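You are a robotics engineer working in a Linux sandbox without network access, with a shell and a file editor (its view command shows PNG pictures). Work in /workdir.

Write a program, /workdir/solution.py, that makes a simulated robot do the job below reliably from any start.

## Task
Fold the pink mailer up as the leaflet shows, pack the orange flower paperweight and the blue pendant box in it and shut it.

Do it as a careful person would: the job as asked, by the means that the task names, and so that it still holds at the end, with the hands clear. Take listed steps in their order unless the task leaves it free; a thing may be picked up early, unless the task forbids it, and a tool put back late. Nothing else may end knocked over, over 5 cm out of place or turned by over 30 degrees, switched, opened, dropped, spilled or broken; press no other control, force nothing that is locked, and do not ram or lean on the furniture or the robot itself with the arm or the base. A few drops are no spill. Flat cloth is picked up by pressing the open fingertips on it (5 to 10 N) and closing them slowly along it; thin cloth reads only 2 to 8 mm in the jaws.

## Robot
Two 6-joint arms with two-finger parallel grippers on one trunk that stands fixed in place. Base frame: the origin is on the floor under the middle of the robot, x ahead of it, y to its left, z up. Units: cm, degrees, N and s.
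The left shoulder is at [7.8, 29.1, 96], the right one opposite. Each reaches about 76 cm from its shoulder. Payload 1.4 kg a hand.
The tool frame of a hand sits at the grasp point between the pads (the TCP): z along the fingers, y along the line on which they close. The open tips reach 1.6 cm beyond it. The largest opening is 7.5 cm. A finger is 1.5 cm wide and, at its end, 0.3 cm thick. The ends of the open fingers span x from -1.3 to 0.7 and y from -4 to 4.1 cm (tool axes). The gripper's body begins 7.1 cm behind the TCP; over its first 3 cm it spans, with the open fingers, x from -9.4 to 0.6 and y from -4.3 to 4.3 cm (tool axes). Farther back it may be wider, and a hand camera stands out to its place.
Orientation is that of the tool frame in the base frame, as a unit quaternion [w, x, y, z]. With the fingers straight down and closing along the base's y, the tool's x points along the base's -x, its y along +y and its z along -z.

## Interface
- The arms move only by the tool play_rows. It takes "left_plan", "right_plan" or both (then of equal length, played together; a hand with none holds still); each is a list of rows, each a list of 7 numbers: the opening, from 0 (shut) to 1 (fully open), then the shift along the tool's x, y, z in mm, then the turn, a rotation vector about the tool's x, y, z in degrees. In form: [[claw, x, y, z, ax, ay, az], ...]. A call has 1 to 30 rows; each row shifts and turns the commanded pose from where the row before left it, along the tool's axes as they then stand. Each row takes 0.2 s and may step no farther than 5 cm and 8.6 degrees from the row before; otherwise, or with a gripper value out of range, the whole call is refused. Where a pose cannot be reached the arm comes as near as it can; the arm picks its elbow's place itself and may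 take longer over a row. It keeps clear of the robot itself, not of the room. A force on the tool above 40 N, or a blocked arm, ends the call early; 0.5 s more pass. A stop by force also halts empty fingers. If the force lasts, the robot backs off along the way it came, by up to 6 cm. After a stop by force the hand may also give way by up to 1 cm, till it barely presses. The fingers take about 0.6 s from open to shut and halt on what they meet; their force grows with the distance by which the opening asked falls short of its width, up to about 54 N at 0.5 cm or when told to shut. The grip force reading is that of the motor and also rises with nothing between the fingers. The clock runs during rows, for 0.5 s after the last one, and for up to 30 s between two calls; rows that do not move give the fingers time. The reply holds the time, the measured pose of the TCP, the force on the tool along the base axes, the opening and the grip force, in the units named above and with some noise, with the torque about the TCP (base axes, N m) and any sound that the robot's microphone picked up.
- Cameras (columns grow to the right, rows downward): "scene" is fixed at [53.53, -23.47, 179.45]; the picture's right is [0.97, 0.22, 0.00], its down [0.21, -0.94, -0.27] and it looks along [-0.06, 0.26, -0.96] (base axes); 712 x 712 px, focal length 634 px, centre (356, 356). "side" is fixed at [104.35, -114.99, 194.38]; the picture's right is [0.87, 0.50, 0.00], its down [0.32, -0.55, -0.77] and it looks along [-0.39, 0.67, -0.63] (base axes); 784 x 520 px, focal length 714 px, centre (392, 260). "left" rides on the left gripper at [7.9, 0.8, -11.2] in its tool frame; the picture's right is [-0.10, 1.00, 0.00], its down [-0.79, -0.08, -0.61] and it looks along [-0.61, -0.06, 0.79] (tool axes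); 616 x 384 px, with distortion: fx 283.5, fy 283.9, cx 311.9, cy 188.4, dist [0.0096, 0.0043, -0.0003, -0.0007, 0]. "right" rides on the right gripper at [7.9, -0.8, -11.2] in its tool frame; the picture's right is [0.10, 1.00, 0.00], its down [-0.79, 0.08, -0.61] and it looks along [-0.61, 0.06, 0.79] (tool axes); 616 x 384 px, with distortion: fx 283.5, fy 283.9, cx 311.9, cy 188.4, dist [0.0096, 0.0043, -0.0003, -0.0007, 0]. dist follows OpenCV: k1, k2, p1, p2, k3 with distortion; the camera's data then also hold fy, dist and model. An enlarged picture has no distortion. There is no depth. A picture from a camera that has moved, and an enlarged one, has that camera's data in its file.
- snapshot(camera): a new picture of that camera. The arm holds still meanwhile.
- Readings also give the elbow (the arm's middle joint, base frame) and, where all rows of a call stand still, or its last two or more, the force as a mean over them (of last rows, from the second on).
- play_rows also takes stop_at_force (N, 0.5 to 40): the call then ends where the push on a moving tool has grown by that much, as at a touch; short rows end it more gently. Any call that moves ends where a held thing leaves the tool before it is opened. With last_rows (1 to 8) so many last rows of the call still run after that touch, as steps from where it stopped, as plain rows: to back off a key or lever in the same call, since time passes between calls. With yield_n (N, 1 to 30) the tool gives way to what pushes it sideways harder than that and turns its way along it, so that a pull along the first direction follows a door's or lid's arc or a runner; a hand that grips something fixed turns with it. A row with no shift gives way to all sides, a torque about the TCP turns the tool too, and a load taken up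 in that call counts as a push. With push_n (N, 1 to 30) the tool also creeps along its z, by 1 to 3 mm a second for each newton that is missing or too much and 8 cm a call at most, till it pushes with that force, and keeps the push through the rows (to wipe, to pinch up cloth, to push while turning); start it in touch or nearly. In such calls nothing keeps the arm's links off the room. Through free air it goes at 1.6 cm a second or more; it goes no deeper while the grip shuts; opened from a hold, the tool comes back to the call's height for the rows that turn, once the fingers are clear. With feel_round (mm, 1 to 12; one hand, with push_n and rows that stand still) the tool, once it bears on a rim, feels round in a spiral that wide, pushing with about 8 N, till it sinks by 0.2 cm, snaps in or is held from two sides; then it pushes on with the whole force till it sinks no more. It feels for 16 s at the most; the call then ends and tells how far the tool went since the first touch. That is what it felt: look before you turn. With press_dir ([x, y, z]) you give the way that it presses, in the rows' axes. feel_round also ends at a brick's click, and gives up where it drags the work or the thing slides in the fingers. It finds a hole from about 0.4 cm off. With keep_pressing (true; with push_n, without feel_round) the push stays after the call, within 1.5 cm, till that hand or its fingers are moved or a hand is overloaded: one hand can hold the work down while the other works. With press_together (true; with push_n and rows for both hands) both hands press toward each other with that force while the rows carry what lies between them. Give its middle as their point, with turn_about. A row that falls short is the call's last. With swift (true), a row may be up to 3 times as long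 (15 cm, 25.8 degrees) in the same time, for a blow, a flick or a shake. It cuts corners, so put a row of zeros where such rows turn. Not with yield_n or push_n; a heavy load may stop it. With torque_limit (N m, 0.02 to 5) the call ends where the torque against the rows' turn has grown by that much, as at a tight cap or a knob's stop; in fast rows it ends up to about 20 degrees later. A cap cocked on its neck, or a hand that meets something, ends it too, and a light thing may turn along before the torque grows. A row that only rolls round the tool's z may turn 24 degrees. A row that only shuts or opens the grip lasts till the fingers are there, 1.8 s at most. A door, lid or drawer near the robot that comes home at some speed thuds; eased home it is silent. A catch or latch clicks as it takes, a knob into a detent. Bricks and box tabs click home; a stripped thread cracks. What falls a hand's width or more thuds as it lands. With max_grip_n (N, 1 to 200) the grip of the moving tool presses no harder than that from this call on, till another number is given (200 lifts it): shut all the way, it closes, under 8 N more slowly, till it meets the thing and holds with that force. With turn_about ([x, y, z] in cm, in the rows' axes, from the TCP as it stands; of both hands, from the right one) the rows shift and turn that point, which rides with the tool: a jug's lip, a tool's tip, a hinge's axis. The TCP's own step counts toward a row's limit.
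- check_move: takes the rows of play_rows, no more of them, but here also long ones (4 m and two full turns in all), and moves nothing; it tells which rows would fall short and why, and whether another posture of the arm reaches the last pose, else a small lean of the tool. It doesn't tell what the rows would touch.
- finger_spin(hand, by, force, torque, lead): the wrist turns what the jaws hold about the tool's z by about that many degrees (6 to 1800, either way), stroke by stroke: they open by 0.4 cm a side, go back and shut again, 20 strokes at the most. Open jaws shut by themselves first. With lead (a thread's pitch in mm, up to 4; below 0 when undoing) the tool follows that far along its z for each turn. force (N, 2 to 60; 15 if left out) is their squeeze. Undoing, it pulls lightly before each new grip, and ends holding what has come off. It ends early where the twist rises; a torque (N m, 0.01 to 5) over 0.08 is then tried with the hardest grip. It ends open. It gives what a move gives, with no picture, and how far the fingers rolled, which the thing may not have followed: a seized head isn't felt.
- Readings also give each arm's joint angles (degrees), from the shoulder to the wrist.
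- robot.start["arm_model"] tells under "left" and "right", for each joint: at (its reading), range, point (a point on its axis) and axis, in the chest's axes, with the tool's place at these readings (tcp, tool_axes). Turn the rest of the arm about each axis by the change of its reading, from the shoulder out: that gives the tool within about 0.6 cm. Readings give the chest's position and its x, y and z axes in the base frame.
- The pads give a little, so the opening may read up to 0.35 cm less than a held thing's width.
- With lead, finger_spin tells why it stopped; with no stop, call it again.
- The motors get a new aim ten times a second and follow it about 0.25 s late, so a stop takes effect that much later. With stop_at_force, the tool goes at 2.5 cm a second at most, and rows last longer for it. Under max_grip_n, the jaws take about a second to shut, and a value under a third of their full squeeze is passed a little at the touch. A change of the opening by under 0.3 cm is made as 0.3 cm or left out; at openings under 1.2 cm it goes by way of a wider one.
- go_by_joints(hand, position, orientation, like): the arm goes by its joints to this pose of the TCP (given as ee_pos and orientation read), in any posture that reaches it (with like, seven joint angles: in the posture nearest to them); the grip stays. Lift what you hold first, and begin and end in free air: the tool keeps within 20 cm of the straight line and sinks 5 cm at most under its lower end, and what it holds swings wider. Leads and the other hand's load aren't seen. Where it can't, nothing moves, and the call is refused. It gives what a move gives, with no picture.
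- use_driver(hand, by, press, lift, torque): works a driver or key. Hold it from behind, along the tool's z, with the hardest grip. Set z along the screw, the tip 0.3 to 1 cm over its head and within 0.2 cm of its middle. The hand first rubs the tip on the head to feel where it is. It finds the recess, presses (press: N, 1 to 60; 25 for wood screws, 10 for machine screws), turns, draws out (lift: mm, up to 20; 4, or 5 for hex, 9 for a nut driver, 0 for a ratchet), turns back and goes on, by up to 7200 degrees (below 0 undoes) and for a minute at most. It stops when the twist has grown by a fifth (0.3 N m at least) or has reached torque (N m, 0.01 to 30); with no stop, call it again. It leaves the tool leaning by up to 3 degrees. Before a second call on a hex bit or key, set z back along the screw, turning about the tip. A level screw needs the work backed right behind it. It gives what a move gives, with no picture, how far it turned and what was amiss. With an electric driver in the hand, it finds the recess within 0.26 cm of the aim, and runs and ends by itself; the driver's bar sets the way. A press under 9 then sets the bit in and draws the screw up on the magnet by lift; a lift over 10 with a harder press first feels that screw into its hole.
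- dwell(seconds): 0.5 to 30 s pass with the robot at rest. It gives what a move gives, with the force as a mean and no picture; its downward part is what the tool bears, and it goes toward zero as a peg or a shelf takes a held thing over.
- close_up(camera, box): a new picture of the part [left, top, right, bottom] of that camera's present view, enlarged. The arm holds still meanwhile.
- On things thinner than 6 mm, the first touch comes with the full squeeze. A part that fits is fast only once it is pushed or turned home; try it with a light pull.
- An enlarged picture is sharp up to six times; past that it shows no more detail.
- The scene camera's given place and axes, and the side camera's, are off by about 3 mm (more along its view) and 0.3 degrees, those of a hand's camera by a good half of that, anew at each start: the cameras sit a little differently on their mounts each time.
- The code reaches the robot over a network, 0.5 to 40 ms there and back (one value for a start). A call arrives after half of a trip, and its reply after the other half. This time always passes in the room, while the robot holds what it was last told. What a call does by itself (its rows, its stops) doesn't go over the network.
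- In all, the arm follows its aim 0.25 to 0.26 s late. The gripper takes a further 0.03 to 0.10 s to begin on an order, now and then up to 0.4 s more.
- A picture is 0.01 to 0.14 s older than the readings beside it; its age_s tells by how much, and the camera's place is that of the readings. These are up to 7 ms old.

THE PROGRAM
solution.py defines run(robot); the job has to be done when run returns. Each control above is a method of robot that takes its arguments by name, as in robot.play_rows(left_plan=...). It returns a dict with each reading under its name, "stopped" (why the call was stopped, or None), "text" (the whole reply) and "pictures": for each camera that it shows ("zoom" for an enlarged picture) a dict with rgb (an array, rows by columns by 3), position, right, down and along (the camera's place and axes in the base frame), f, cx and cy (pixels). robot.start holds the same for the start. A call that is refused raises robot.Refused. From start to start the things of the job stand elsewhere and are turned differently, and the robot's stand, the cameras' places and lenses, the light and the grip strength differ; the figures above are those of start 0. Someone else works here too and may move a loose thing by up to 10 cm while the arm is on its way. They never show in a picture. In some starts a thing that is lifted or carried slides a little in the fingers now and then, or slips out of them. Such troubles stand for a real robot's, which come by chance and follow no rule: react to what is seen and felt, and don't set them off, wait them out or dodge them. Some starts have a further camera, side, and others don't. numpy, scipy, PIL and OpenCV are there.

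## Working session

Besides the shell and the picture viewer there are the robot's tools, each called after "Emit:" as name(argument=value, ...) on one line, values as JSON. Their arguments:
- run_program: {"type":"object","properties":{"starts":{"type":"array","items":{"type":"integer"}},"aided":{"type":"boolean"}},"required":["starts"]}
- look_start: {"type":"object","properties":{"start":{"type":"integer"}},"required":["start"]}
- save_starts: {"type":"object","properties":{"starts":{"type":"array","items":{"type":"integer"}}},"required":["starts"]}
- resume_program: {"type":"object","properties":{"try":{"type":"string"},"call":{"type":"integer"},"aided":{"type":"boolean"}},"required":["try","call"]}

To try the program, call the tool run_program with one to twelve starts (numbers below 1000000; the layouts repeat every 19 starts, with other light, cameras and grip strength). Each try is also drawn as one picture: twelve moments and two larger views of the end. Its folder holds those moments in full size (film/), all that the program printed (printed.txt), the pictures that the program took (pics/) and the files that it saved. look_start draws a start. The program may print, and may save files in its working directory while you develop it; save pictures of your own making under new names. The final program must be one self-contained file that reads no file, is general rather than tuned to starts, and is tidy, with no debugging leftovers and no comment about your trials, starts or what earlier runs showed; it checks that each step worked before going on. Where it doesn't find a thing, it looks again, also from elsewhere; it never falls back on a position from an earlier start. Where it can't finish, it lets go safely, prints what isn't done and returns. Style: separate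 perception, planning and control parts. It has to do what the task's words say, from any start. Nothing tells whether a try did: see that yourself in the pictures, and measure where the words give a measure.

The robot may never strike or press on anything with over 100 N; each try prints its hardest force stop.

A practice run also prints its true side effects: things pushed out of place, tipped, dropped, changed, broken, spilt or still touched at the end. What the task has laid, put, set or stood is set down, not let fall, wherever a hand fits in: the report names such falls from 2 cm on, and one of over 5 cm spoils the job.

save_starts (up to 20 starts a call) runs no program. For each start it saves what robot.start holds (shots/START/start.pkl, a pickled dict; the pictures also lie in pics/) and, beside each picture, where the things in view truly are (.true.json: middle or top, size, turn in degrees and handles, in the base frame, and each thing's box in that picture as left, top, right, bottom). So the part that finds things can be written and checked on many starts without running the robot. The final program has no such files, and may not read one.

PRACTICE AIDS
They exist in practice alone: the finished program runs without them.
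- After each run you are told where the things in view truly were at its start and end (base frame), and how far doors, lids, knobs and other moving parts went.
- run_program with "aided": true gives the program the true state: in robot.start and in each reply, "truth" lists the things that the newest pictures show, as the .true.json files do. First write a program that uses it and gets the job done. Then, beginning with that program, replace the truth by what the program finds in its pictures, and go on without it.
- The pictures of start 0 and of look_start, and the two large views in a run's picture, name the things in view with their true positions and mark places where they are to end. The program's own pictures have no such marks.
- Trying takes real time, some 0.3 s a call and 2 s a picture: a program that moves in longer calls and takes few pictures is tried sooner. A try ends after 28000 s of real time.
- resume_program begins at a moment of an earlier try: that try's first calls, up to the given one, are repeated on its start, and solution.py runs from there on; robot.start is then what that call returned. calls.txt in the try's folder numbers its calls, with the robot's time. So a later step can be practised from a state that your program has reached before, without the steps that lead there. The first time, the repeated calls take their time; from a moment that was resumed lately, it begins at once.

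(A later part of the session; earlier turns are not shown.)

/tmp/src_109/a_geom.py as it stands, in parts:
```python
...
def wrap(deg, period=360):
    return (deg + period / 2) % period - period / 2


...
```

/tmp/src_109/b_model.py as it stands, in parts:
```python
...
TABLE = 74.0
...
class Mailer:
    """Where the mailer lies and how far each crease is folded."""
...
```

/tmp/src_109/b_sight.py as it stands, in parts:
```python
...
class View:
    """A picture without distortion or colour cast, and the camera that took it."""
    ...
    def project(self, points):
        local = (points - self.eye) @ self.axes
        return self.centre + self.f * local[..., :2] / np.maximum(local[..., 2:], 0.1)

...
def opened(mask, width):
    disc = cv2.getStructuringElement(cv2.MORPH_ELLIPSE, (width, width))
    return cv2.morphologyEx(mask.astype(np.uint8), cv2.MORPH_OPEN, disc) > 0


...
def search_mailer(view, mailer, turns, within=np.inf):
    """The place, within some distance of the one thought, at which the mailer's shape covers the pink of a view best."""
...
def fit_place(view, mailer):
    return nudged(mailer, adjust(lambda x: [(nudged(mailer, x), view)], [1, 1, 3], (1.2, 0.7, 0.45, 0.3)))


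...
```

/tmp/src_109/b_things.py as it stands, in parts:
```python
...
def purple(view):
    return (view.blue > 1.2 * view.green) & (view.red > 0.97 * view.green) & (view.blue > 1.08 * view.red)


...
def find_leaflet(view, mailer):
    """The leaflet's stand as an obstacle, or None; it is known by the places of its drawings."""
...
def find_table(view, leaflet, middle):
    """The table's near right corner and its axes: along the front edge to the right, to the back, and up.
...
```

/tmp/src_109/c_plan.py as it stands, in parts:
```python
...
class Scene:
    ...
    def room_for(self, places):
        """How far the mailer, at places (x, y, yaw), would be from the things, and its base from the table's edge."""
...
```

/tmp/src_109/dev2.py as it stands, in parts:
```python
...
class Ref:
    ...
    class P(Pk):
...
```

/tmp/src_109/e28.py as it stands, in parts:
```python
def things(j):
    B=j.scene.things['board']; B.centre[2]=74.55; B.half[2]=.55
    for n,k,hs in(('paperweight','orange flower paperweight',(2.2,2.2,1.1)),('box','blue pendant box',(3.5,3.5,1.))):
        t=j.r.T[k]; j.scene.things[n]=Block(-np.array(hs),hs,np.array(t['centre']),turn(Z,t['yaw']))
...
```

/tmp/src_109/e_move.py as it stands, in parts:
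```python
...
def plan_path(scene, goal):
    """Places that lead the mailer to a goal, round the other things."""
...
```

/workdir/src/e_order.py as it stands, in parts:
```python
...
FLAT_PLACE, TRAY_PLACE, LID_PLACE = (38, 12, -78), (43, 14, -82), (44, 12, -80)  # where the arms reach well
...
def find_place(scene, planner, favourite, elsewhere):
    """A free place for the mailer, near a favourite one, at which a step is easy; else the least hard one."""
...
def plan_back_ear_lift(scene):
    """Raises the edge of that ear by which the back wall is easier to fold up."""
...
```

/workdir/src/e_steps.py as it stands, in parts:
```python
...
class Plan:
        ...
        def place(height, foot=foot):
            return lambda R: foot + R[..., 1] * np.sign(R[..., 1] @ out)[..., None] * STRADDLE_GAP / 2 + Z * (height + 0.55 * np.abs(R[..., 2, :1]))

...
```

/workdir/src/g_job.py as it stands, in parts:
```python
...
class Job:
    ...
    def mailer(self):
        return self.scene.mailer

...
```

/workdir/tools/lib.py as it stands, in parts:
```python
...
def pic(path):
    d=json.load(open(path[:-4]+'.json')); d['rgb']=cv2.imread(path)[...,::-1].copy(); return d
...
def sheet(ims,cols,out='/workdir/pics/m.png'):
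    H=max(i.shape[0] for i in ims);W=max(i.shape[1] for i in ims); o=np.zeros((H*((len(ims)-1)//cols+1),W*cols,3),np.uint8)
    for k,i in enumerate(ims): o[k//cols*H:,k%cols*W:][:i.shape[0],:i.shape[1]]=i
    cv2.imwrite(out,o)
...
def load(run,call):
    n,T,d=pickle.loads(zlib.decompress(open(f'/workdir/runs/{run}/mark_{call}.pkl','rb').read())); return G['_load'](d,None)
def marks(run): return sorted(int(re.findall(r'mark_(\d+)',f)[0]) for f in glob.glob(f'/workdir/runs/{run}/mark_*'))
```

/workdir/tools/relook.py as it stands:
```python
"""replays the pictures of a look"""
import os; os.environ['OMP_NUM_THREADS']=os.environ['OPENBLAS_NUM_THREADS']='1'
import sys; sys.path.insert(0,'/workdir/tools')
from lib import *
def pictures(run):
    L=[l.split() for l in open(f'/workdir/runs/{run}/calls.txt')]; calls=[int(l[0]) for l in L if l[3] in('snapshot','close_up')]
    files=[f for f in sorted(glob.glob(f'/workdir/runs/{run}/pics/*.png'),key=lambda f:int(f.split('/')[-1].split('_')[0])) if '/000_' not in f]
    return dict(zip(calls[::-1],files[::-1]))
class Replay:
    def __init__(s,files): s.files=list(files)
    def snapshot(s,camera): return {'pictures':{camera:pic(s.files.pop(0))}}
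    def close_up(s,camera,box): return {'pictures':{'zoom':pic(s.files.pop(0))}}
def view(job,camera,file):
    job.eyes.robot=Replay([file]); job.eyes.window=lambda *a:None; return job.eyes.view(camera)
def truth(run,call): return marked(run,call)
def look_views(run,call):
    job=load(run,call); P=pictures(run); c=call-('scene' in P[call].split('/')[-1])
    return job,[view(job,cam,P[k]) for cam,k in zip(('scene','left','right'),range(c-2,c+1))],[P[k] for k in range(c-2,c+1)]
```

View /workdir/runs/109_start147/film.png

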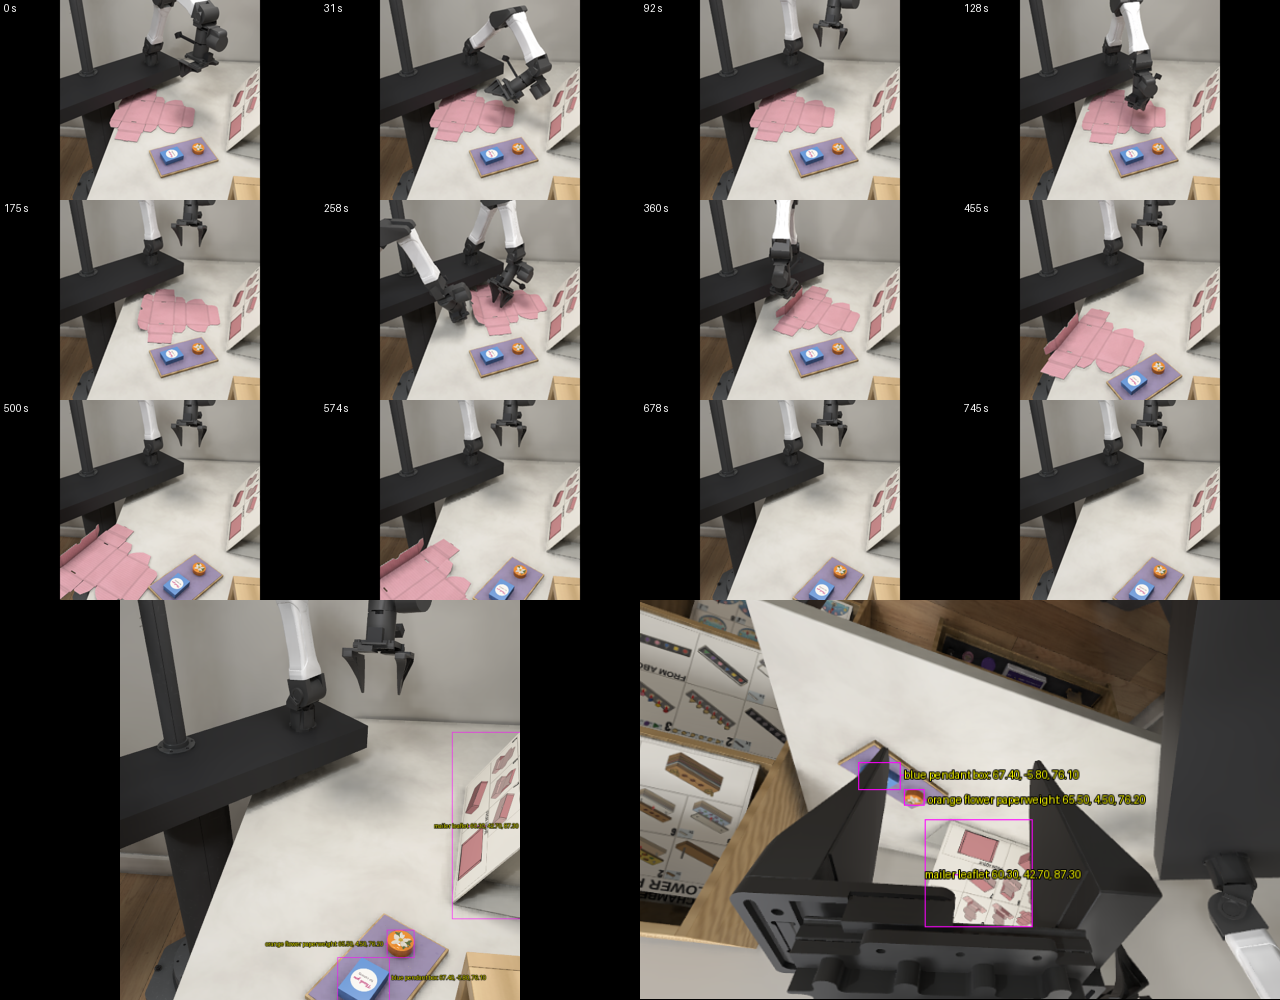

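```bash
cd /workdir && sed -n '/^class Scene/,/^class Station/p' src/c_plan.py; sed -n '1,/^def plan_carry/p' src/e_move.py | sed -n '1,125p'; sed -n '/^def find_table/,$p' src/b_things.py
```

```text
class Scene:
    """What the arms have to keep clear of."""

    def __init__(self, mailer, things, table=None):
        self.mailer, self.things, self.table = mailer, things, table
        self.misreadings = {hand: Misreading(hand) for hand in SIDE}
        self.misses = []  # the poses in which the jaws have missed an item

    def having(self, mailer):
        scene = copy.copy(self)
        scene.mailer = mailer
        return scene

    def without(self, name):
        scene = copy.copy(self)
        scene.things = {other: block for other, block in self.things.items() if other != name}
        return scene

    def distance(self, points):
        """How far points are from the table, the mailer and the things."""
        things = [block.distance(points) for block in self.things.values()]
        return np.min([points[..., 2] - TABLE, *self.mailer.distances(points).values(), *things], 0)

    def room_for(self, places):
        """How far the mailer, at places (x, y, yaw), would be from the things, and its base from the table's edge."""
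        mailer, places = self.mailer, np.asarray(places, float)
        if 30 < mailer.folds["back wall"] < 48:  # the sloping lid gives way upward
            mailer = mailer.folded({"back wall": 48})
        origins, axes = np.insert(places[..., None, :2], 2, TABLE, -1), transpose(turn(Z, places[..., 2]))
        rim = origins + (rim_points(mailer, slice(None, None, 7))[0] - mailer.origin) @ mailer.axes @ axes
        base = origins + PANELS["base"][3] @ axes
        outside = [block for block in self.things.values() if np.linalg.norm(block.centre - mailer.origin) > WALL_U]
        from_beam = np.where(rim[..., 2] < BEAM.centre[2] - BEAM.half[2] - 0.2, np.inf, BEAM.distance(rim))
        return np.min([-self.table.distance(base).max(-1), from_beam.min(-1)] + [block.room_beside(rim).min(-1) for block in outside], 0)

    def clearance(self, balls, mailer=None, touching=(), other=None):
        """Spare room of arm postures, in cm beyond what is needed."""
        room, near_tip = trunk_clearance(balls)[..., None], np.minimum(0.12 * FROM_TIP, 1)
        for name, block in self.things.items():
            gaps = block.distance(balls) - RADII - near_tip
            room = np.minimum(room, np.where(FROM_TIP < 8, 9, gaps) if name in touching else gaps)
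        gaps = balls[..., 2] - TABLE
        for name, distance in (mailer or self.mailer).distances(balls).items():
            gaps = np.minimum(gaps, np.where(FROM_TIP < 7, 9, distance) if name in touching else distance)
        gaps = (gaps - RADII) / np.maximum(near_tip, 0.3) - 0.6
        room = np.minimum(room, np.where(FROM_TIP < (2 if touching else 0), 9, gaps)).min(-1)
        return room if other is None else np.minimum(room, arm_clearance(balls, other))


def trunk_clearance(balls):
    shoulders = np.where(np.arange(len(RADII)) < len(UPPER_BALLS) + len(FORE_BALLS), np.inf, LEFT_SHOULDER.distance(np.abs(balls)))
    return (np.min([BEAM.distance(balls), MAST.distance(balls), shoulders], 0) - RADII)[..., 2:].min(-1) - 2


def arm_clearance(balls, other):
    """Spare room between postures of one arm and one or more of the other."""
    other = other.reshape(-1, 3)
    other = np.c_[other, np.resize(RADII, len(other))]
    other = np.float32(other[np.unique(np.round(other / 0.6), axis=0, return_index=True)[1]])
    near, far = np.float32(balls - other[0, :3]).reshape(-1, 3), other[:, :3] - other[0, :3]
    near, far = np.c_[near, (near**2).sum(1), np.ones_like(near[:, 0])], np.c_[-2 * far, np.ones_like(far[:, 0]), (far**2).sum(1)]
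    gaps = [(np.sqrt(np.abs(near[first:first + 256] @ far.T)) - other[:, 3]).min(1) for first in range(0, len(near), 256)]
    return (np.concatenate(gaps).reshape(balls.shape[:-1]) - RADII).min(-1) - 1.3


def tightness(room):
    return np.where(room < 0, 40 - 20 * room, 0) + 1.5 * np.maximum(2 - room, 0) ** 2


class Station:


# ============================================================================ planning: looking, moving the mailer, packing

HAND_CAMERA, HAND_SIGHT = np.array([7.9, 0, -11.2]) - TIP, np.array([-0.38, 0, 0.92])  # the sight line passes above the fingers
PRESS_SPOTS = {"base": (0, 0), LID: (0, 15.5), FRONT: (0, -7.7), "left outer wall": (-11.5, 0), "right outer wall": (11.5, 0),
               "left inner wall": (-17, 0), "right inner wall": (17, 0)}
SEATS = {BOX: (-2.9, 0.3), WEIGHT: (3.3, 0.3)}
DRAG_PRESS = 8
CARRYING = 7.2  # the height of a carried thing's foot


def plan_viewpoint(scene, hand, target, distance):
    """A pose from which a hand's camera looks steeply down on a point."""
    place = lambda R: target - R @ (HAND_CAMERA + distance * HAND_SIGHT)
    liking = lambda R: (angle_between(R @ HAND_SIGHT, -Z) / 6) ** 2
    return plan_alone(scene, hand, [Station(place, liking, FULL_GAP)])


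def plan_tour(scene, hand, count=7):
    """Poses, as unlike each other as can be, from which a hand's camera sees the flat blank."""
    R = ATTITUDES[angle_between(ATTITUDES @ HAND_SIGHT, -Z) < 48]
    tips = scene.mailer.at(0, 3) + np.random.default_rng(0).uniform(-5, 5, (len(R), 3)) * [1, 1, 0] - R @ (HAND_CAMERA + 28 * HAND_SIGHT)
    q, spare = inverse(hand, tips, R)
    room = scene.clearance(arm_balls(hand, q, FULL_GAP), other=RESTING[OTHER[hand]])
    q = q[(spare > 9) & (room > 2.5) & (tips[:, 2] > TABLE + 8)]
    postures = [REST]
    while len(postures) <= min(count, len(q)):
        postures.append(q[np.linalg.norm(q[:, None] - postures, axis=-1).min(1).argmax()])
    return [Pose(*forward(hand, posture), FULL_GAP) for posture in sorted(postures[1:], key=lambda posture: -posture[5])]


def stride(a, b):
    """How far the mailer's parts go between two places."""
    return np.linalg.norm((np.asarray(a) - b) * [1, 1, 0.3], axis=-1)


def plan_path(scene, goal):
    """Places that lead the mailer to a goal, round the other things."""
    start = scene.mailer.place
    goal = np.r_[goal[:2], start[2] + wrap(goal[2] - start[2])]
    knots, chance = np.linspace(start, goal, 4), np.random.default_rng(0)
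    for spread in (1, 0.6, 0.4, 0.25, 0.15):
        detours = chance.normal(0, spread, (2, 120, 3)) * [6, 7, 18]
        options = np.repeat(knots[:, None], 121, 1)
        options[1:3, 1:] += (detours + detours[0] * 1.2) / 1.6
        paths = np.concatenate([*np.linspace(options[:-1], options[1:], 8, endpoint=False, axis=1), options[-1:]])
        room = scene.room_for(paths)
        need = np.minimum(np.minimum(room[0] + 0.4 * stride(paths, start), room[-1] + 0.4 * stride(paths, goal)), 2)
        cost = stride(paths[1:], paths[:-1]).sum(0) + 3 * np.maximum(need - room, 0).sum(0) + np.maximum(30 - paths[12, :, 0], 0)
        best = (cost + 60 * np.maximum(np.minimum(need, 0.3) - room, 0).max(0)).argmin()
        knots = options[:, best]
    return paths[:, best]


def first_leg(path, longest):
    gone = np.cumsum(np.r_[0, stride(path[1:], path[:-1])])
    length = gone[-1] / np.ceil(gone[-1] / longest)
    return np.array([np.interp(np.linspace(0, length, 5), gone, values) for values in path.T]).T


def plan_drag(scene, places):
    """Both hands press on parts of the mailer that lie flat, well apart, and slide it through places."""
    states, courses = [scene.mailer.put(place) for place in places], {hand: [] for hand in SIDE}
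    for panel, spot in PRESS_SPOTS.items():
        points = np.array([state.at(*spot, CARD) for state in states])
        if scene.table.distance(points).max() < -2 and scene.mailer.on(panel, *spot)[2] < TABLE + 1.3:
            stations = [Station(on_face(points[0], Z, 2.5), upright(35), touching=tuple(PANELS))]
            stations += [Station(on_face(point, Z), upright(70), 0, state, tuple(PANELS), steady=3).straining(-DRAG_PRESS * Z) for point, state in zip(points, states)]
            for hand in SIDE:
                course = Course(scene, hand, stations, keep=200)
                courses[hand].append((course.best(None, REST), course, np.array(spot)))
    pairs = []
    for (left_cost, left_poses, left_balls), _, left_spot in courses["left"]:
        for (right_cost, *_), course, right_spot in courses["right"]:
            span = np.linalg.norm(left_spot - right_spot)
            if span > 14 and (states[2].at(*left_spot) - states[2].at(*right_spot))[1] > 0:
                pairs.append((left_cost + 200 / span, right_cost, left_poses, left_balls, course))
    plans = [Plan(np.inf, "left", [])]
    for cost, right_cost, poses, balls, course in sorted(pairs, key=lambda pair: pair[0] + pair[1]):
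        if cost + right_cost < cheapest(plans).cost:
            right_cost, right_poses, _ = course.best(balls, REST)
            plans.append(Plan(cost + right_cost, "left", poses, hold_poses=right_poses))
    return cheapest(plans)


def plan_shift(scene, places):
    """One hand takes the mailer through places by its front wall."""
    mailer, plans = scene.mailer, []
    for u in (-3, 3):
        hold = pinching(mailer, FRONT, [(u, -8.3)], [])[0]
        stations = hold.stations + [Station(state.on(FRONT, u, -8.3), whichever, CARD, state, (FRONT,), steady=30, turned=turn(Z, state.yaw - mailer.yaw))
                                    for state in map(mailer.put, places[1:])]
        plans += [plan_alone(scene, hand, stations, hold.attitudes) for hand in SIDE]
    return cheapest(plans)


def plan_pull_out(scene):
    """One hand stops the leaflet, whose stand rests on the blank, while the other slides the blank from under it."""
    mailer, leaflet = scene.mailer, scene.things["leaflet"]
    rim, (along, inward, up) = rim_points(mailer, slice(None))[0], leaflet.axes.T
    foot, away = leaflet.centre - leaflet.axes @ (leaflet.half * [0, 1, 1]), -np.cross(Z, along)
    caught = rim[leaflet.distance(rim + Z).argmin()]
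    ways = turn(Z, np.arange(-45, 46, 15)) @ away
    places = mailer.place + (max((foot - caught) @ away, 0) + 4) * ways / (ways @ away)[:, None]
    end = places[(np.minimum(scene.without("leaflet").room_for(places), 1.5) + 2 * ways @ away).argmax()]
    holds = []
    for beside, height in ((0, 4), (0, 9), (6, 6), (-6, 6)):
        point = foot + along * np.clip((caught - foot) @ along + beside, -19, 19) + height * up
        holds.append(Hold([Station(on_face(point, -inward, gap), whichever, touching=("leaflet",), steady=30) for gap in (3, 0.1)], press=0))
    states, plans = [mailer.put(place) for place in np.linspace(mailer.place, end, 3)], []
    for (rank, spot), hand in product(enumerate([(0, 0), (6, 0), (-6, 0), (11.5, 0), (-11.5, 0)]), SIDE):
        stations = [Station(on_face(state.at(*spot, CARD), Z, height), upright(60), PRESS_GAP, state, tuple(PANELS), -press * Z, 30)
                    for state, height, press in [(mailer, 2.5, 0)] + [(state, 0, 2 * DRAG_PRESS) for state in states]]
        plans.append(plan_with_help(scene, hand, stations, holds, LEVEL_JAWS))
        plans[-1].cost, plans[-1].end = plans[-1].cost + 3 * rank, end
        if plans[-1].cost < EASY:
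            break
    return cheapest(plans)


def plan_move(scene, goal):
    """The next leg of the mailer's way to a place: by its front wall if that stands and can be reached, else by pressing on it."""
    plans, path = [], plan_path(scene, goal)
    for longest in (16, 8, 4) if scene.room_for(path).min() > 1 else (9, 4):
def find_table(view, leaflet, middle):
    """The table's near right corner and its axes: along the front edge to the right, to the back, and up.

    Where the right edge is out of view, it is reckoned from a place that is about midway along the table.
    Where the front edge is, it is put just before all that shows of the top.
    """
    facing = round(np.degrees(np.arctan2(leaflet.axes[1, 0], leaflet.axes[0, 0])))
    board = cv2.dilate(np.uint8(opened(purple(view), 5)), np.ones((31, 31))) > 0
    wood = opened((view.vivid > 0.2) & (view.green > 1.1 * view.blue), 7) & ~board
    top = cv2.blur(np.float32((view.bright > 0.6) & (view.vivid < 0.15)), (3, 3))
    beyond_it = np.maximum(wood, 0.35 * opened(view.bright < 0.4, 7))
    along, back, options = np.arange(80, -40.0, -1), np.arange(-45, 55.0), []
    for yaw in range(facing - 25, facing + 26):
        axes = turn(Z, yaw)
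        places = middle + along[:, None, None] * axes[:, 0] + back[:, None] * axes[:, 1]
        on, off, bare = (view.read(layer, view.project(places)) for layer in (top, beyond_it, top * (1 - view.hidden)))
        right, front = (on[2:] * off[:-2]).sum(1)[:40], (on[:, 2:] * off[:, :-2]).sum(0)[:45]
        right = np.maximum(right, 8 * (along[1:41] == TABLE_WIDTH // 2))
        front += 0.05 * back[:45] - np.convolve(bare.sum(0), [0] + [0.15] * 6)[:45]
        options.append((right.max() + front.max(), places[right.argmax() + 1, front.argmax() + 1], axes))
    return max(options, key=lambda option: option[0])[1:]
```

```bash
cd /workdir && sed -n '/^def plan_move/,/^def /p' src/e_move.py; ./py 500 <<'EOF'
from lib import *
from relook import *
run='109_start147'; P=pictures(run); ims=[]
for c in (156,317):
    job=load(run,c); sc=job.scene; n=max(k for k in P if k<=c and 'scene' in P[k].split('/')[-1]); v=view(job,'scene',P[n]); im=cv2.imread(P[n])
    for b in [sc.table,*sc.things.values()]:
        pts=np.array([b.centre+b.axes@(b.half*[x,y,0]) for x,y in((-1,-1),(1,-1),(1,1),(-1,1))]); pts[:,2]=TABLE
        cv2.polylines(im,[np.int32(v.project(pts))],True,(0,255,0),1)
    ims.append(im); print(sc.mailer.place,sc.room_for(sc.mailer.place))
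    if c==156:
        p=plan_path(sc,np.array([42,-24,-78.])); print(sc.room_for(p).round(1))
        def pl(s):
            r=plan_back_ear_lift(s); print(s.mailer.place.round(),round(r.cost),round(float(sc.room_for(s.mailer.place)),1),end=' | '); return r
        t=time.time(); print(plan_back_ear_lift(sc).cost); print(find_place(sc,pl,FLAT_PLACE,False),time.time()-t)
sheet(ims,2)
EOF
python3 tools/log.py 109_start147 318 347 | cut -c1-200
```

```text
def plan_move(scene, goal):
    """The next leg of the mailer's way to a place: by its front wall if that stands and can be reached, else by pressing on it."""
    plans, path = [], plan_path(scene, goal)
    for longest in (16, 8, 4) if scene.room_for(path).min() > 1 else (9, 4):
        places = first_leg(path, longest)
        for planner in (plan_shift, plan_drag) if scene.mailer.folds[FRONT] > 60 else (plan_drag,):
            plans.append(planner(scene, places))
            plans[-1].end = places[-1]
            if plans[-1].cost < FAIR:
                return plans[-1]
    return cheapest(plans)


LEANS = np.arange(-60, 61, 4)
BESIDE_FINGERS = ("board", "base", BOX, WEIGHT, *(name for name in PANELS if name.startswith(("left", "right")) and "wing" not in name))


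def grasp_options(scene, hand, foot, yaws, gap, short, tips=(0,)):
[ 28.86  23.6  -30.67] 0.9890436204843259
[ 1.   0.9  1.   1.3  1.5  2.   2.1  2.2  2.4  3.1  2.1  1.1  0.1 -0.9 -1.8 -2.7 -3.7 -5.1 -5.7 -5.9 -5.7 -5.2 -3.2 -0.4  2.4]
701.8582381552599
[ 28.  21. -70.] 40 2.4 | [ 26.  27. -86.] 48 2.3 | [ 30.  18. -46.] 85 1.8 | [ 26.  24. -62.] 173 2.7 | [ 42. -24. -78.] 24 2.4 | [ 42 -24 -78] 14.78122591972351
[ 40.9  -24.73 -82.  ] 0.6445780639290781
318 approach>travel
320 enter>trim |R 2.9,-5.1,7.5 lag 0.1,0.2,0.2 ld 0,0,0 f 1,-0,3 g 3.38/0
321 take_hold>enter |R 3.0,-5.2,3.1 lag 0.0,0.2,0.1 ld 0,0,0 f -0,-1,-3 g 3.38/0
322 pinch>set_jaws |R 3.0,-5.2,2.9 lag 0.0,0.2,0.3 ld 0,0,0 f 2,2,-2 g 0.27/24
323 turn_by_ear>take_hold |R 3.3,-5.4,2.0 lag -0.3,0.3,1.2 ld 0,0,-9 f 1,-1,-5 g 0.29/24
324 turn_by_ear>travel
325 enter>trim |L -13.8,7.1,3.4 lag -0.1,0.3,0.5 ld 0,0,0 f -1,-1,1 g 3.34/0
326 turn_by_ear>enter |L -9.5,7.6,1.7 lag -0.1,-0.2,-0.3 ld 0,0,0 f 10,10,-3 g 3.34/0
327 enter>trim |L -9.6,7.5,1.5 lag -0.1,-0.1,-0.1 ld 0,0,0 f 2,1,-2 g 3.34/0
328 pinch>set_jaws |L -9.0,7.5,2.3 lag -0.7,-0.0,-0.8 ld 0,0,0 f 4,5,-4 g 0.22/56
329 turn_pinched>work |L -9.3,4.9,3.5 lag -0.3,0.6,-0.7 ld 0,0,-3 f -1,-3,-6 g 0.21/56 |R 3.6,-5.6,1.7 lag -0.6,0.6,1.5 ld 0,0,-9 f 0,0,-5 g 0.29/24
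330 turn_pinched>wait
331 turn_pinched>work |L -9.2,6.3,2.8 lag -0.4,0.4,-0.5 ld 0,0,-3 f 6,6,-7 g 0.21/56 |R 3.5,-5.8,1.7 lag -0.5,0.8,1.4 ld 0,0,-9 f -2,-0,-6 g 0.27/23
332 turn_pinched>let_go |L -9.2,6.6,2.9 lag -0.4,0.1,-0.6 ld 0,0,0 f 1,-0,1 g 3.31/0
333 turn_pinched>let_go |L -12.8,5.5,4.7 lag 0.2,0.1,0.8 ld 0,0,0 f -6,-4,2 g 3.31/0
334 turn_by_ear>travel
335 enter>trim |L -14.2,6.0,4.4 lag -0.1,-0.2,0.4 ld 0,0,0 f -4,-5,1 g 4.30/0
336 turn_by_ear>enter |L -9.8,6.8,2.8 lag -0.2,-0.1,-0.3 ld 0,0,0 f 11,10,-2 g 4.30/0
337 enter>trim |L -10.0,6.6,2.2 lag 0.0,0.1,0.3 ld 0,0,0 f 5,6,-1 g 4.30/0
338 pinch>set_jaws |L -9.1,6.6,3.3 lag -0.9,0.1,-0.8 ld 0,0,0 f -4,-6,-4 g 0.21/56
339 turn_pinched>work |L -8.3,3.7,4.0 lag -1.6,-0.2,-1.6 ld 0,0,-3 f 0,0,-7 g 0.22/56 |R 3.8,-5.9,1.3 lag -0.8,0.8,1.9 ld 0,0,-9 f -0,0,-2 g 0.29/24
340 turn_pinched>wait
341 turn_pinched>work |L -8.7,4.8,4.2 lag -1.3,-0.0,-1.3 ld 0,0,-3 f 4,4,-5 g 0.19/56 |R 3.9,-5.7,1.2 lag -0.9,0.7,2.0 ld 0,0,-9 f -0,-1,-2 g 0.27/23
342 turn_pinched>let_go |L -9.0,5.3,4.3 lag -1.0,-0.5,-1.4 ld 0,0,0 f 2,1,0 g 4.29/0
343 turn_pinched>let_go |L -12.2,3.2,6.0 lag -0.5,-0.1,0.0 ld 0,0,0 f -6,-3,2 g 4.29/0
344 turn_by_ear>let_go |R 3.2,-5.1,3.0 lag -0.2,0.1,0.2 ld 0,0,0 f 0,1,4 g 3.44/0
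345 turn_by_ear>let_go |R 3.3,-4.6,7.5 lag -0.3,-0.2,0.2 ld 0,0,0 f -0,1,3 g 3.44/0
346 rest>travel heard: thud, thud
347 rest>travel
```

View /workdir/pics/m.png

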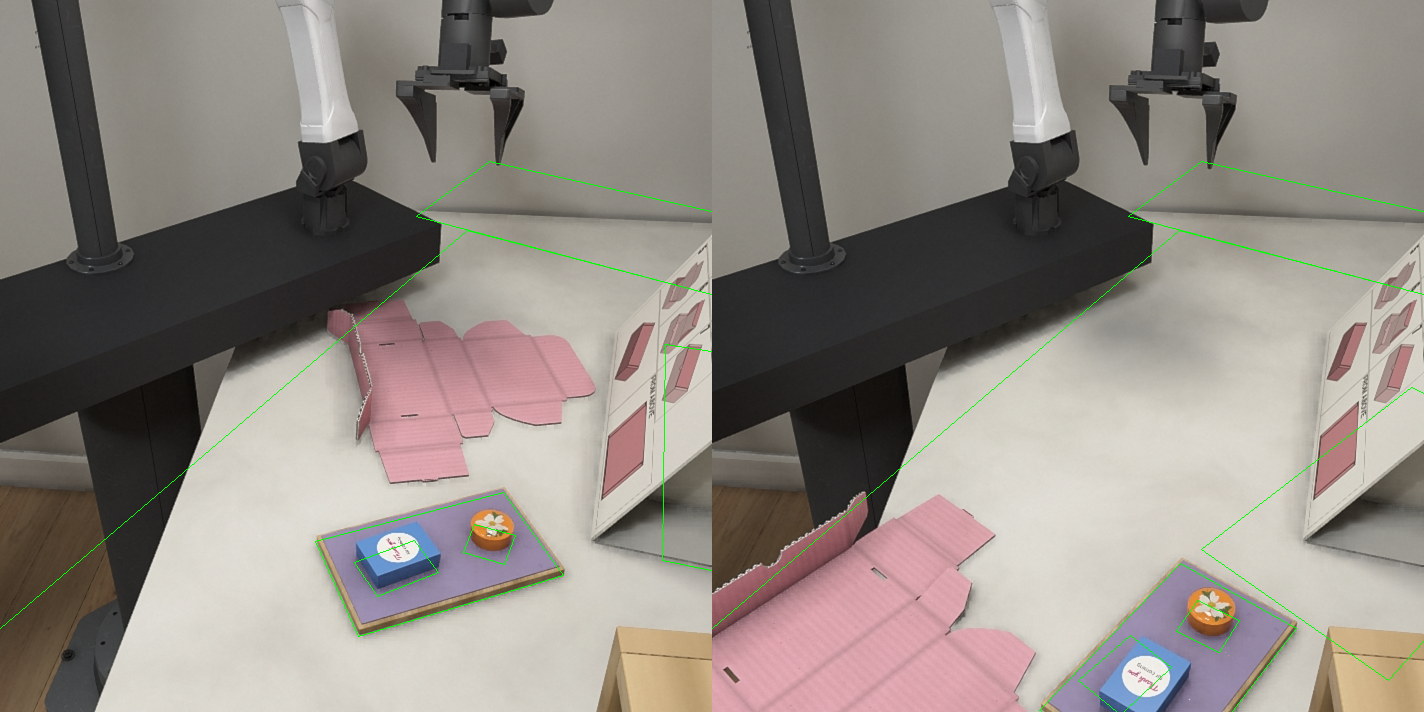

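```bash
cd /workdir && sed -n '1,12p;/^def find_leaflet/,/^def find_table/p' src/b_things.py; cat tools/surv.py; ls shots | tr '\n' ' '; ./py 500 <<'EOF'
from lib import *
rows=[]
for d in sorted(glob.glob('runs/10[4-9]_*')):
    run=d[5:]; ms=marks(run); s=int(run.split('start')[1])
    if run.startswith('105'): continue
    Y=lambda b:np.degrees(np.arctan2(b.axes[1,0],b.axes[0,0]))
    sc=load(run,ms[0]).scene; t=sc.table; c=t.centre+t.axes@(t.half*[1,-1,0])
    Ls=[load(run,m).scene.things['leaflet'] for m in ms[::2]]
    rows.append((s%19,f"{s%19} {run[:3]}:{s} table {c[0]:.0f},{c[1]:.0f} y{Y(t):.0f} leaf {Ls[0].centre[0]:.0f},{Ls[0].centre[1]:.0f} y{Y(Ls[0]):.0f} var {max(np.linalg.norm(l.centre-Ls[0].centre) for l in Ls):.0f} {max(abs(Y(l)-Y(Ls[0])) for l in Ls):.0f}"))
for r in sorted(rows): print(r[1])
EOF
```

```text
# ============================================================================ perception: the other things

WEIGHT, BOX = "orange flower paperweight", "blue pendant box"
BOARD_HALF, BOARD_HEIGHT = (11, 6.5), 1.1
SHAPES = {  # outline and height
    "board": (np.array([(1, 1), (-1, 1), (-1, -1), (1, -1)]) * BOARD_HALF, BOARD_HEIGHT),
    BOX: (np.array([(1, 1), (-1, 1), (-1, -1), (1, -1)]) * [2.5, 3.5], 2.0),
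    WEIGHT: (2.2 * np.array([(cos(a), sin(a)) for a in range(0, 360, 15)]), 2.2),
}
LEAFLET_SLANT, TABLE_WIDTH = 30, 111
def find_leaflet(view, mailer):
    """The leaflet's stand as an obstacle, or None; it is known by the places of its drawings."""
    pink = opened((view.pink > 0.25) & (view.bright > 0.3), 5)
    drawings = np.array([pixels.mean(0) for pixels in patches(pink, 60) if len(pixels) * (view.depth(mailer.origin) / view.f) ** 2 < 150])
    axes = turn(Z, np.arange(-170, -9)) @ turn(X, -LEAFLET_SLANT)
    layouts, options = np.insert(DRAWINGS, 1, 0, 1) @ transpose(axes), [(2.6, None, None)]
    for spot, k in product(drawings[:4], range(len(DRAWINGS))):
        feet = view.on_level(spot, TABLE + layouts[0, k, 2]) - layouts[:, k]
        misses = np.linalg.norm(view.project(feet[:, None] + layouts)[..., None, :] - drawings, axis=-1).min(-1) * view.depth(feet)[:, None] / view.f
        misses = np.minimum(misses, 4).mean(1)
        options.append((misses.min(), feet[misses.argmin()], axes[misses.argmin()]))
    _, foot, axes = min(options, key=lambda option: option[0])
    return None if foot is None else Block((-21, 0, 0), (21, 25, 31), foot, axes)


def find_table(view, leaflet, middle):
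"""surv.py starts: survey perception on saved start pictures against the known layouts (in the mailer's frame)"""
import sys; sys.path.insert(0,'/workdir/tools')
from lib import *
L=pickle.load(open('/workdir/pics/layouts.pkl','rb'))
def truth(s,path=None):
    T={t['name']:t for t in json.load(open(f'/workdir/shots/{s}/pics/000_scene.true.json'))['things']} if 0 else json.load(open(f'/workdir/shots/{s}/pics/000_scene.true.json'))
    return T
def one(s,path=None):
    v=View(pic(path or f'/workdir/shots/{s}/pics/000_scene.png')); o,yaw,b,leaf,(corner,axes),items=L[s%19]
    m=fit_place(v,search_mailer(v,Mailer((40,0),-90),range(-180,180,4))); m0=Mailer(o,yaw)
    to=lambda p: m0.origin+((p-m.origin)@m.axes)@m0.axes.T
    lf=find_leaflet(v,m); out='%d L%d dm %s dyaw %.1f agree %.2f'%(s,s%19,(m.origin-m0.origin)[:2].round(1),m.yaw-m0.yaw,agreement(v,m,.5)[0])
    ang=lambda A:np.degrees(np.arctan2(A[1,0],A[0,0]))
    if lf is None: out+=' NO LEAFLET'
    else:
        c,ax=find_table(v,lf,m.origin); out+=' leaf %s %.0f table %s %.0f'%((to(lf.centre)-leaf['centre'])[:2].round(1),ang(lf.axes)-ang(leaf['axes'])-m.yaw+m0.yaw,((to(c)-corner)@axes)[:2].round(1),ang(ax)-ang(axes)-m.yaw+m0.yaw)
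    bd=find_board(v); out+=' board '+('NONE' if bd is None else str((to(bd.foot)-b[0])[:2].round(1)))
    return out
if __name__=='__main__':
    from multiprocessing import Pool
    for o in Pool(2).map(one,range(int(sys.argv[1]),int(sys.argv[2]))): print(o)
0 1 10 1000 1001 1002 1003 1004 1005 1006 1007 1008 1009 1010 1011 1012 1013 1014 1015 1016 1017 1018 1019 1020 1021 1022 1023 1024 1025 1026 1027 1028 1029 1030 1031 1032 1033 1034 1035 1036 1037 1038 1039 11 12 13 14 15 16 17 18 2 3 4 5 6 7 8 9 0 104:95 table 67,-40 y-45 leaf 66,52 y-34 var 1 3
0 107:114 table 67,-39 y-45 leaf 66,52 y-33 var 0 1
0 108:114 table 67,-39 y-45 leaf 66,52 y-33 var 0 1
0 109:133 table 67,-40 y-45 leaf 66,52 y-33 var 1 2
1 104:96 table 69,-40 y-44 leaf 68,47 y-38 var 0 0
1 107:115 table 68,-40 y-45 leaf 68,47 y-39 var 1 3
1 109:134 table 66,-40 y-46 leaf 68,47 y-39 var 0 0
2 104:97 table 60,-39 y-45 leaf 71,43 y-50 var 1 3
2 107:116 table 60,-40 y-45 leaf 71,44 y-49 var 0 2
2 109:135 table 60,-40 y-45 leaf 71,44 y-49 var 0 2
3 104:98 table 29,-41 y-90 leaf 90,23 y-95 var 0 1
3 107:117 table 29,-41 y-90 leaf 90,22 y-95 var 0 0
3 108:98 table 29,-41 y-90 leaf 90,23 y-95 var 0 0
4 104:99 table 65,-37 y-44 leaf 73,49 y-40 var 0 0
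4 107:118 table 64,-36 y-44 leaf 72,49 y-39 var 0 1
4 108:118 table 64,-37 y-45 leaf 72,49 y-39 var 0 1
4 109:137 table 63,-37 y-45 leaf 73,49 y-40 var 1 2
5 106:100 table 19,-36 y-90 leaf 75,30 y-90 var 1 2
5 107:119 table 15,-36 y-91 leaf 75,30 y-90 var 1 2
5 109:138 table 14,-37 y-90 leaf 75,30 y-90 var 1 2
6 106:101 table 20,-41 y-90 leaf 87,6 y-89 var 0 0
6 107:120 table 19,-40 y-90 leaf 86,6 y-91 var 1 3
6 108:120 table 19,-40 y-90 leaf 86,6 y-91 var 1 3
7 106:102 table 30,-39 y-90 leaf 91,28 y-78 var 0 1
7 107:121 table 30,-41 y-90 leaf 91,28 y-76 var 0 1
7 109:140 table 31,-41 y-89 leaf 91,28 y-78 var 0 1
8 106:103 table 64,-43 y-45 leaf 70,41 y-32 var 0 0
8 107:122 table 60,-38 y-45 leaf 71,40 y-34 var 0 1
8 108:122 table 60,-38 y-45 leaf 71,40 y-34 var 0 1
9 106:104 table 29,-40 y-90 leaf 96,15 y-85 var 0 1
9 107:123 table 29,-40 y-90 leaf 96,15 y-84 var 0 0
9 109:142 table 28,-41 y-90 leaf 96,15 y-84 var 0 0
10 106:105 table 14,-63 y-90 leaf 74,-2 y-85 var 0 1
10 108:124 table 15,-71 y-90 leaf 74,-2 y-85 var 1 1
11 106:106 table 64,-35 y-44 leaf 67,51 y-44 var 0 0
11 108:125 table 64,-36 y-44 leaf 67,52 y-40 var 0 1
12 104:88 table 65,-43 y-45 leaf 59,50 y-51 var 0 1
12 106:107 table 64,-43 y-45 leaf 59,50 y-51 var 0 1
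12 108:126 table 62,-43 y-46 leaf 59,50 y-51 var 1 1
13 104:89 table 18,-41 y-90 leaf 83,24 y-93 var 0 1
13 106:108 table 18,-39 y-90 leaf 84,24 y-93 var 1 2
13 108:127 table 21,-41 y-90 leaf 84,24 y-93 var 0 2
14 104:90 table 49,-28 y-44 leaf 69,48 y-59 var 67 98
14 106:109 table 61,-40 y-44 leaf 67,48 y-55 var 0 1
14 108:128 table 58,-34 y-40 leaf 67,47 y-57 var 8 9
14 109:147 table 39,-43 y-71 leaf 67,47 y-55 var 14 31
15 104:91 table 56,-35 y-45 leaf 64,42 y-60 var 1 3
15 106:110 table 57,-36 y-45 leaf 64,42 y-60 var 1 2
15 108:129 table 58,-37 y-44 leaf 64,42 y-60 var 0 0
15 109:129 table 58,-37 y-44 leaf 64,42 y-60 var 1 1
15 109:148 table 57,-37 y-45 leaf 64,42 y-60 var 1 2
16 104:92 table 57,-37 y-46 leaf 76,36 y-56 var 0 0
16 106:111 table 64,-43 y-45 leaf 76,36 y-55 var 1 2
16 108:130 table 63,-43 y-45 leaf 76,36 y-55 var 0 0
17 104:93 table 61,-41 y-44 leaf 65,45 y-49 var 0 1
17 107:112 table 60,-39 y-45 leaf 65,45 y-49 var 0 1
17 109:131 table 59,-39 y-45 leaf 64,45 y-49 var 1 2
18 104:94 table 28,-40 y-91 leaf 92,10 y-84 var 0 0
18 107:113 table 29,-41 y-90 leaf 92,10 y-83 var 0 0
18 109:132 table 29,-39 y-91 leaf 92,10 y-83 var 0 0
```

```bash
cd /workdir; cat > tools/tabs.py <<'EOF'
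import os; os.environ['OMP_NUM_THREADS']=os.environ['OPENBLAS_NUM_THREADS']='1'
import sys; sys.path.insert(0,'/workdir/tools')
from lib import *
L=pickle.load(open('/workdir/pics/layouts.pkl','rb'))
C='/tmp/tabs.pkl'; cache=pickle.load(open(C,'rb')) if os.path.exists(C) else {}
def one(a):
    s,path=a; v=View(pic(path)); o,yaw,b,leaf,(corner,axes),items=L[s%19]
    if path in cache: m=Mailer(cache[path],cache[path][2])
    else: m=fit_place(v,search_mailer(v,Mailer(o,yaw),range(-8,9,4),5))
    lf=find_leaflet(v,m); ang=lambda A:np.degrees(np.arctan2(A[1,0],A[0,0]))
    if lf is None: return path,m.place,f'L{s%19} {s} NO LEAFLET'
    c,ax=find_table(v,lf,m.origin); near=lambda c,ax:(m.origin-c)@ax[:,1]
    dy=wrap(ang(ax),45); de=near(c,ax)-near(corner,axes); dr=(c-corner)@axes[:,0]
    return path,m.place,(f'L{s%19} {s} yaw {dy:.0f} edge {de:.1f} right {dr:.0f} leaf {(lf.centre-leaf["centre"])[:2].round()} {path[-22:]}' if abs(dy)>2 or abs(de)>2 or abs(dr)>10 or s%19==14 else '')
if __name__=='__main__':
    from multiprocessing import Pool
    A=[(int(d.split('/')[-1]),d+'/pics/000_scene.png') for d in glob.glob('/workdir/shots/*')]
    for d in glob.glob('/workdir/runs/1[01][0-9]_*'):
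        f=sorted(p for p in glob.glob(d+'/pics/0*_scene.png') if '/000_' not in p)
        if f: A.append((int(d.split('start')[1]),f[0]))
    A.sort(key=lambda a:a[0]%19)
    if sys.argv[1:]: A=[a for a in A if str(a[0]%19) in sys.argv[1:]]
    for p,pl,o in Pool(2).map(one,A):
        cache[p]=pl
        if o: print(o)
    print(len(A)); pickle.dump(cache,open(C,'wb'))
EOF
time python3 tools/tabs.py
```

```text
L5 1031 yaw -1 edge 2.3 right -1 leaf [-0. -1.] 031/pics/000_scene.png
L10 10 yaw 1 edge 13.2 right 9 leaf [0. 0.] /10/pics/000_scene.png
L10 1017 yaw 4 edge 12.5 right 14 leaf [-0. -0.] 017/pics/000_scene.png
L14 1002 yaw -1 edge -1.2 right -2 leaf [-1.  2.] 002/pics/000_scene.png
L14 14 yaw 3 edge 1.0 right 0 leaf [0. 0.] /14/pics/000_scene.png
L14 1021 yaw -2 edge -2.1 right -1 leaf [-0.  1.] 021/pics/000_scene.png
L14 147 yaw 20 edge -8.1 right -7 leaf [-1. -4.] 147/pics/006_scene.png
L14 128 yaw 5 edge 1.4 right 0 leaf [-1.  1.] 128/pics/004_scene.png
83
real	0m11.453s
user	0m20.596s
sys	0m0.428s
```

```bash
cd /workdir && cat > /tmp/showt.py <<'EOF'
from tabs import *
def show(items):
  ims=[]
  for s,path in items:
    v=View(pic(path)); m=Mailer(cache[path],cache[path][2]); lf=find_leaflet(v,m); c,ax=G['find_table'](v,lf,m.origin)
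    board = cv2.dilate(np.uint8(opened(purple(v), 5)), np.ones((31, 31))) > 0
    wood = opened((v.vivid > 0.2) & (v.green > 1.1 * v.blue), 7) & ~board
    top=(v.bright > 0.6) & (v.vivid < 0.15)
    im=cv2.imread(path); im[wood]=im[wood]//2+np.uint8([0,0,127]); im[top]=im[top]//4*3+np.uint8([60,0,0])
    pts=np.array([c+ax@[x,y,0] for x,y in((0,0),(-111,0),(-111,60),(0,60))]); cv2.polylines(im,[np.int32(v.project(pts))],True,(0,255,0),2)
    ims.append(cv2.resize(im,(500,500)))
  sheet(ims,3)
show([(147,'/workdir/runs/109_start147/pics/006_scene.png'),(128,'/workdir/runs/108_start128/pics/004_scene.png')]+[(s,f'/workdir/shots/{s}/pics/000_scene.png') for s in (14,10,1017,1036)])
EOF
./py < /tmp/showt.py
```

```text
(no output)
```

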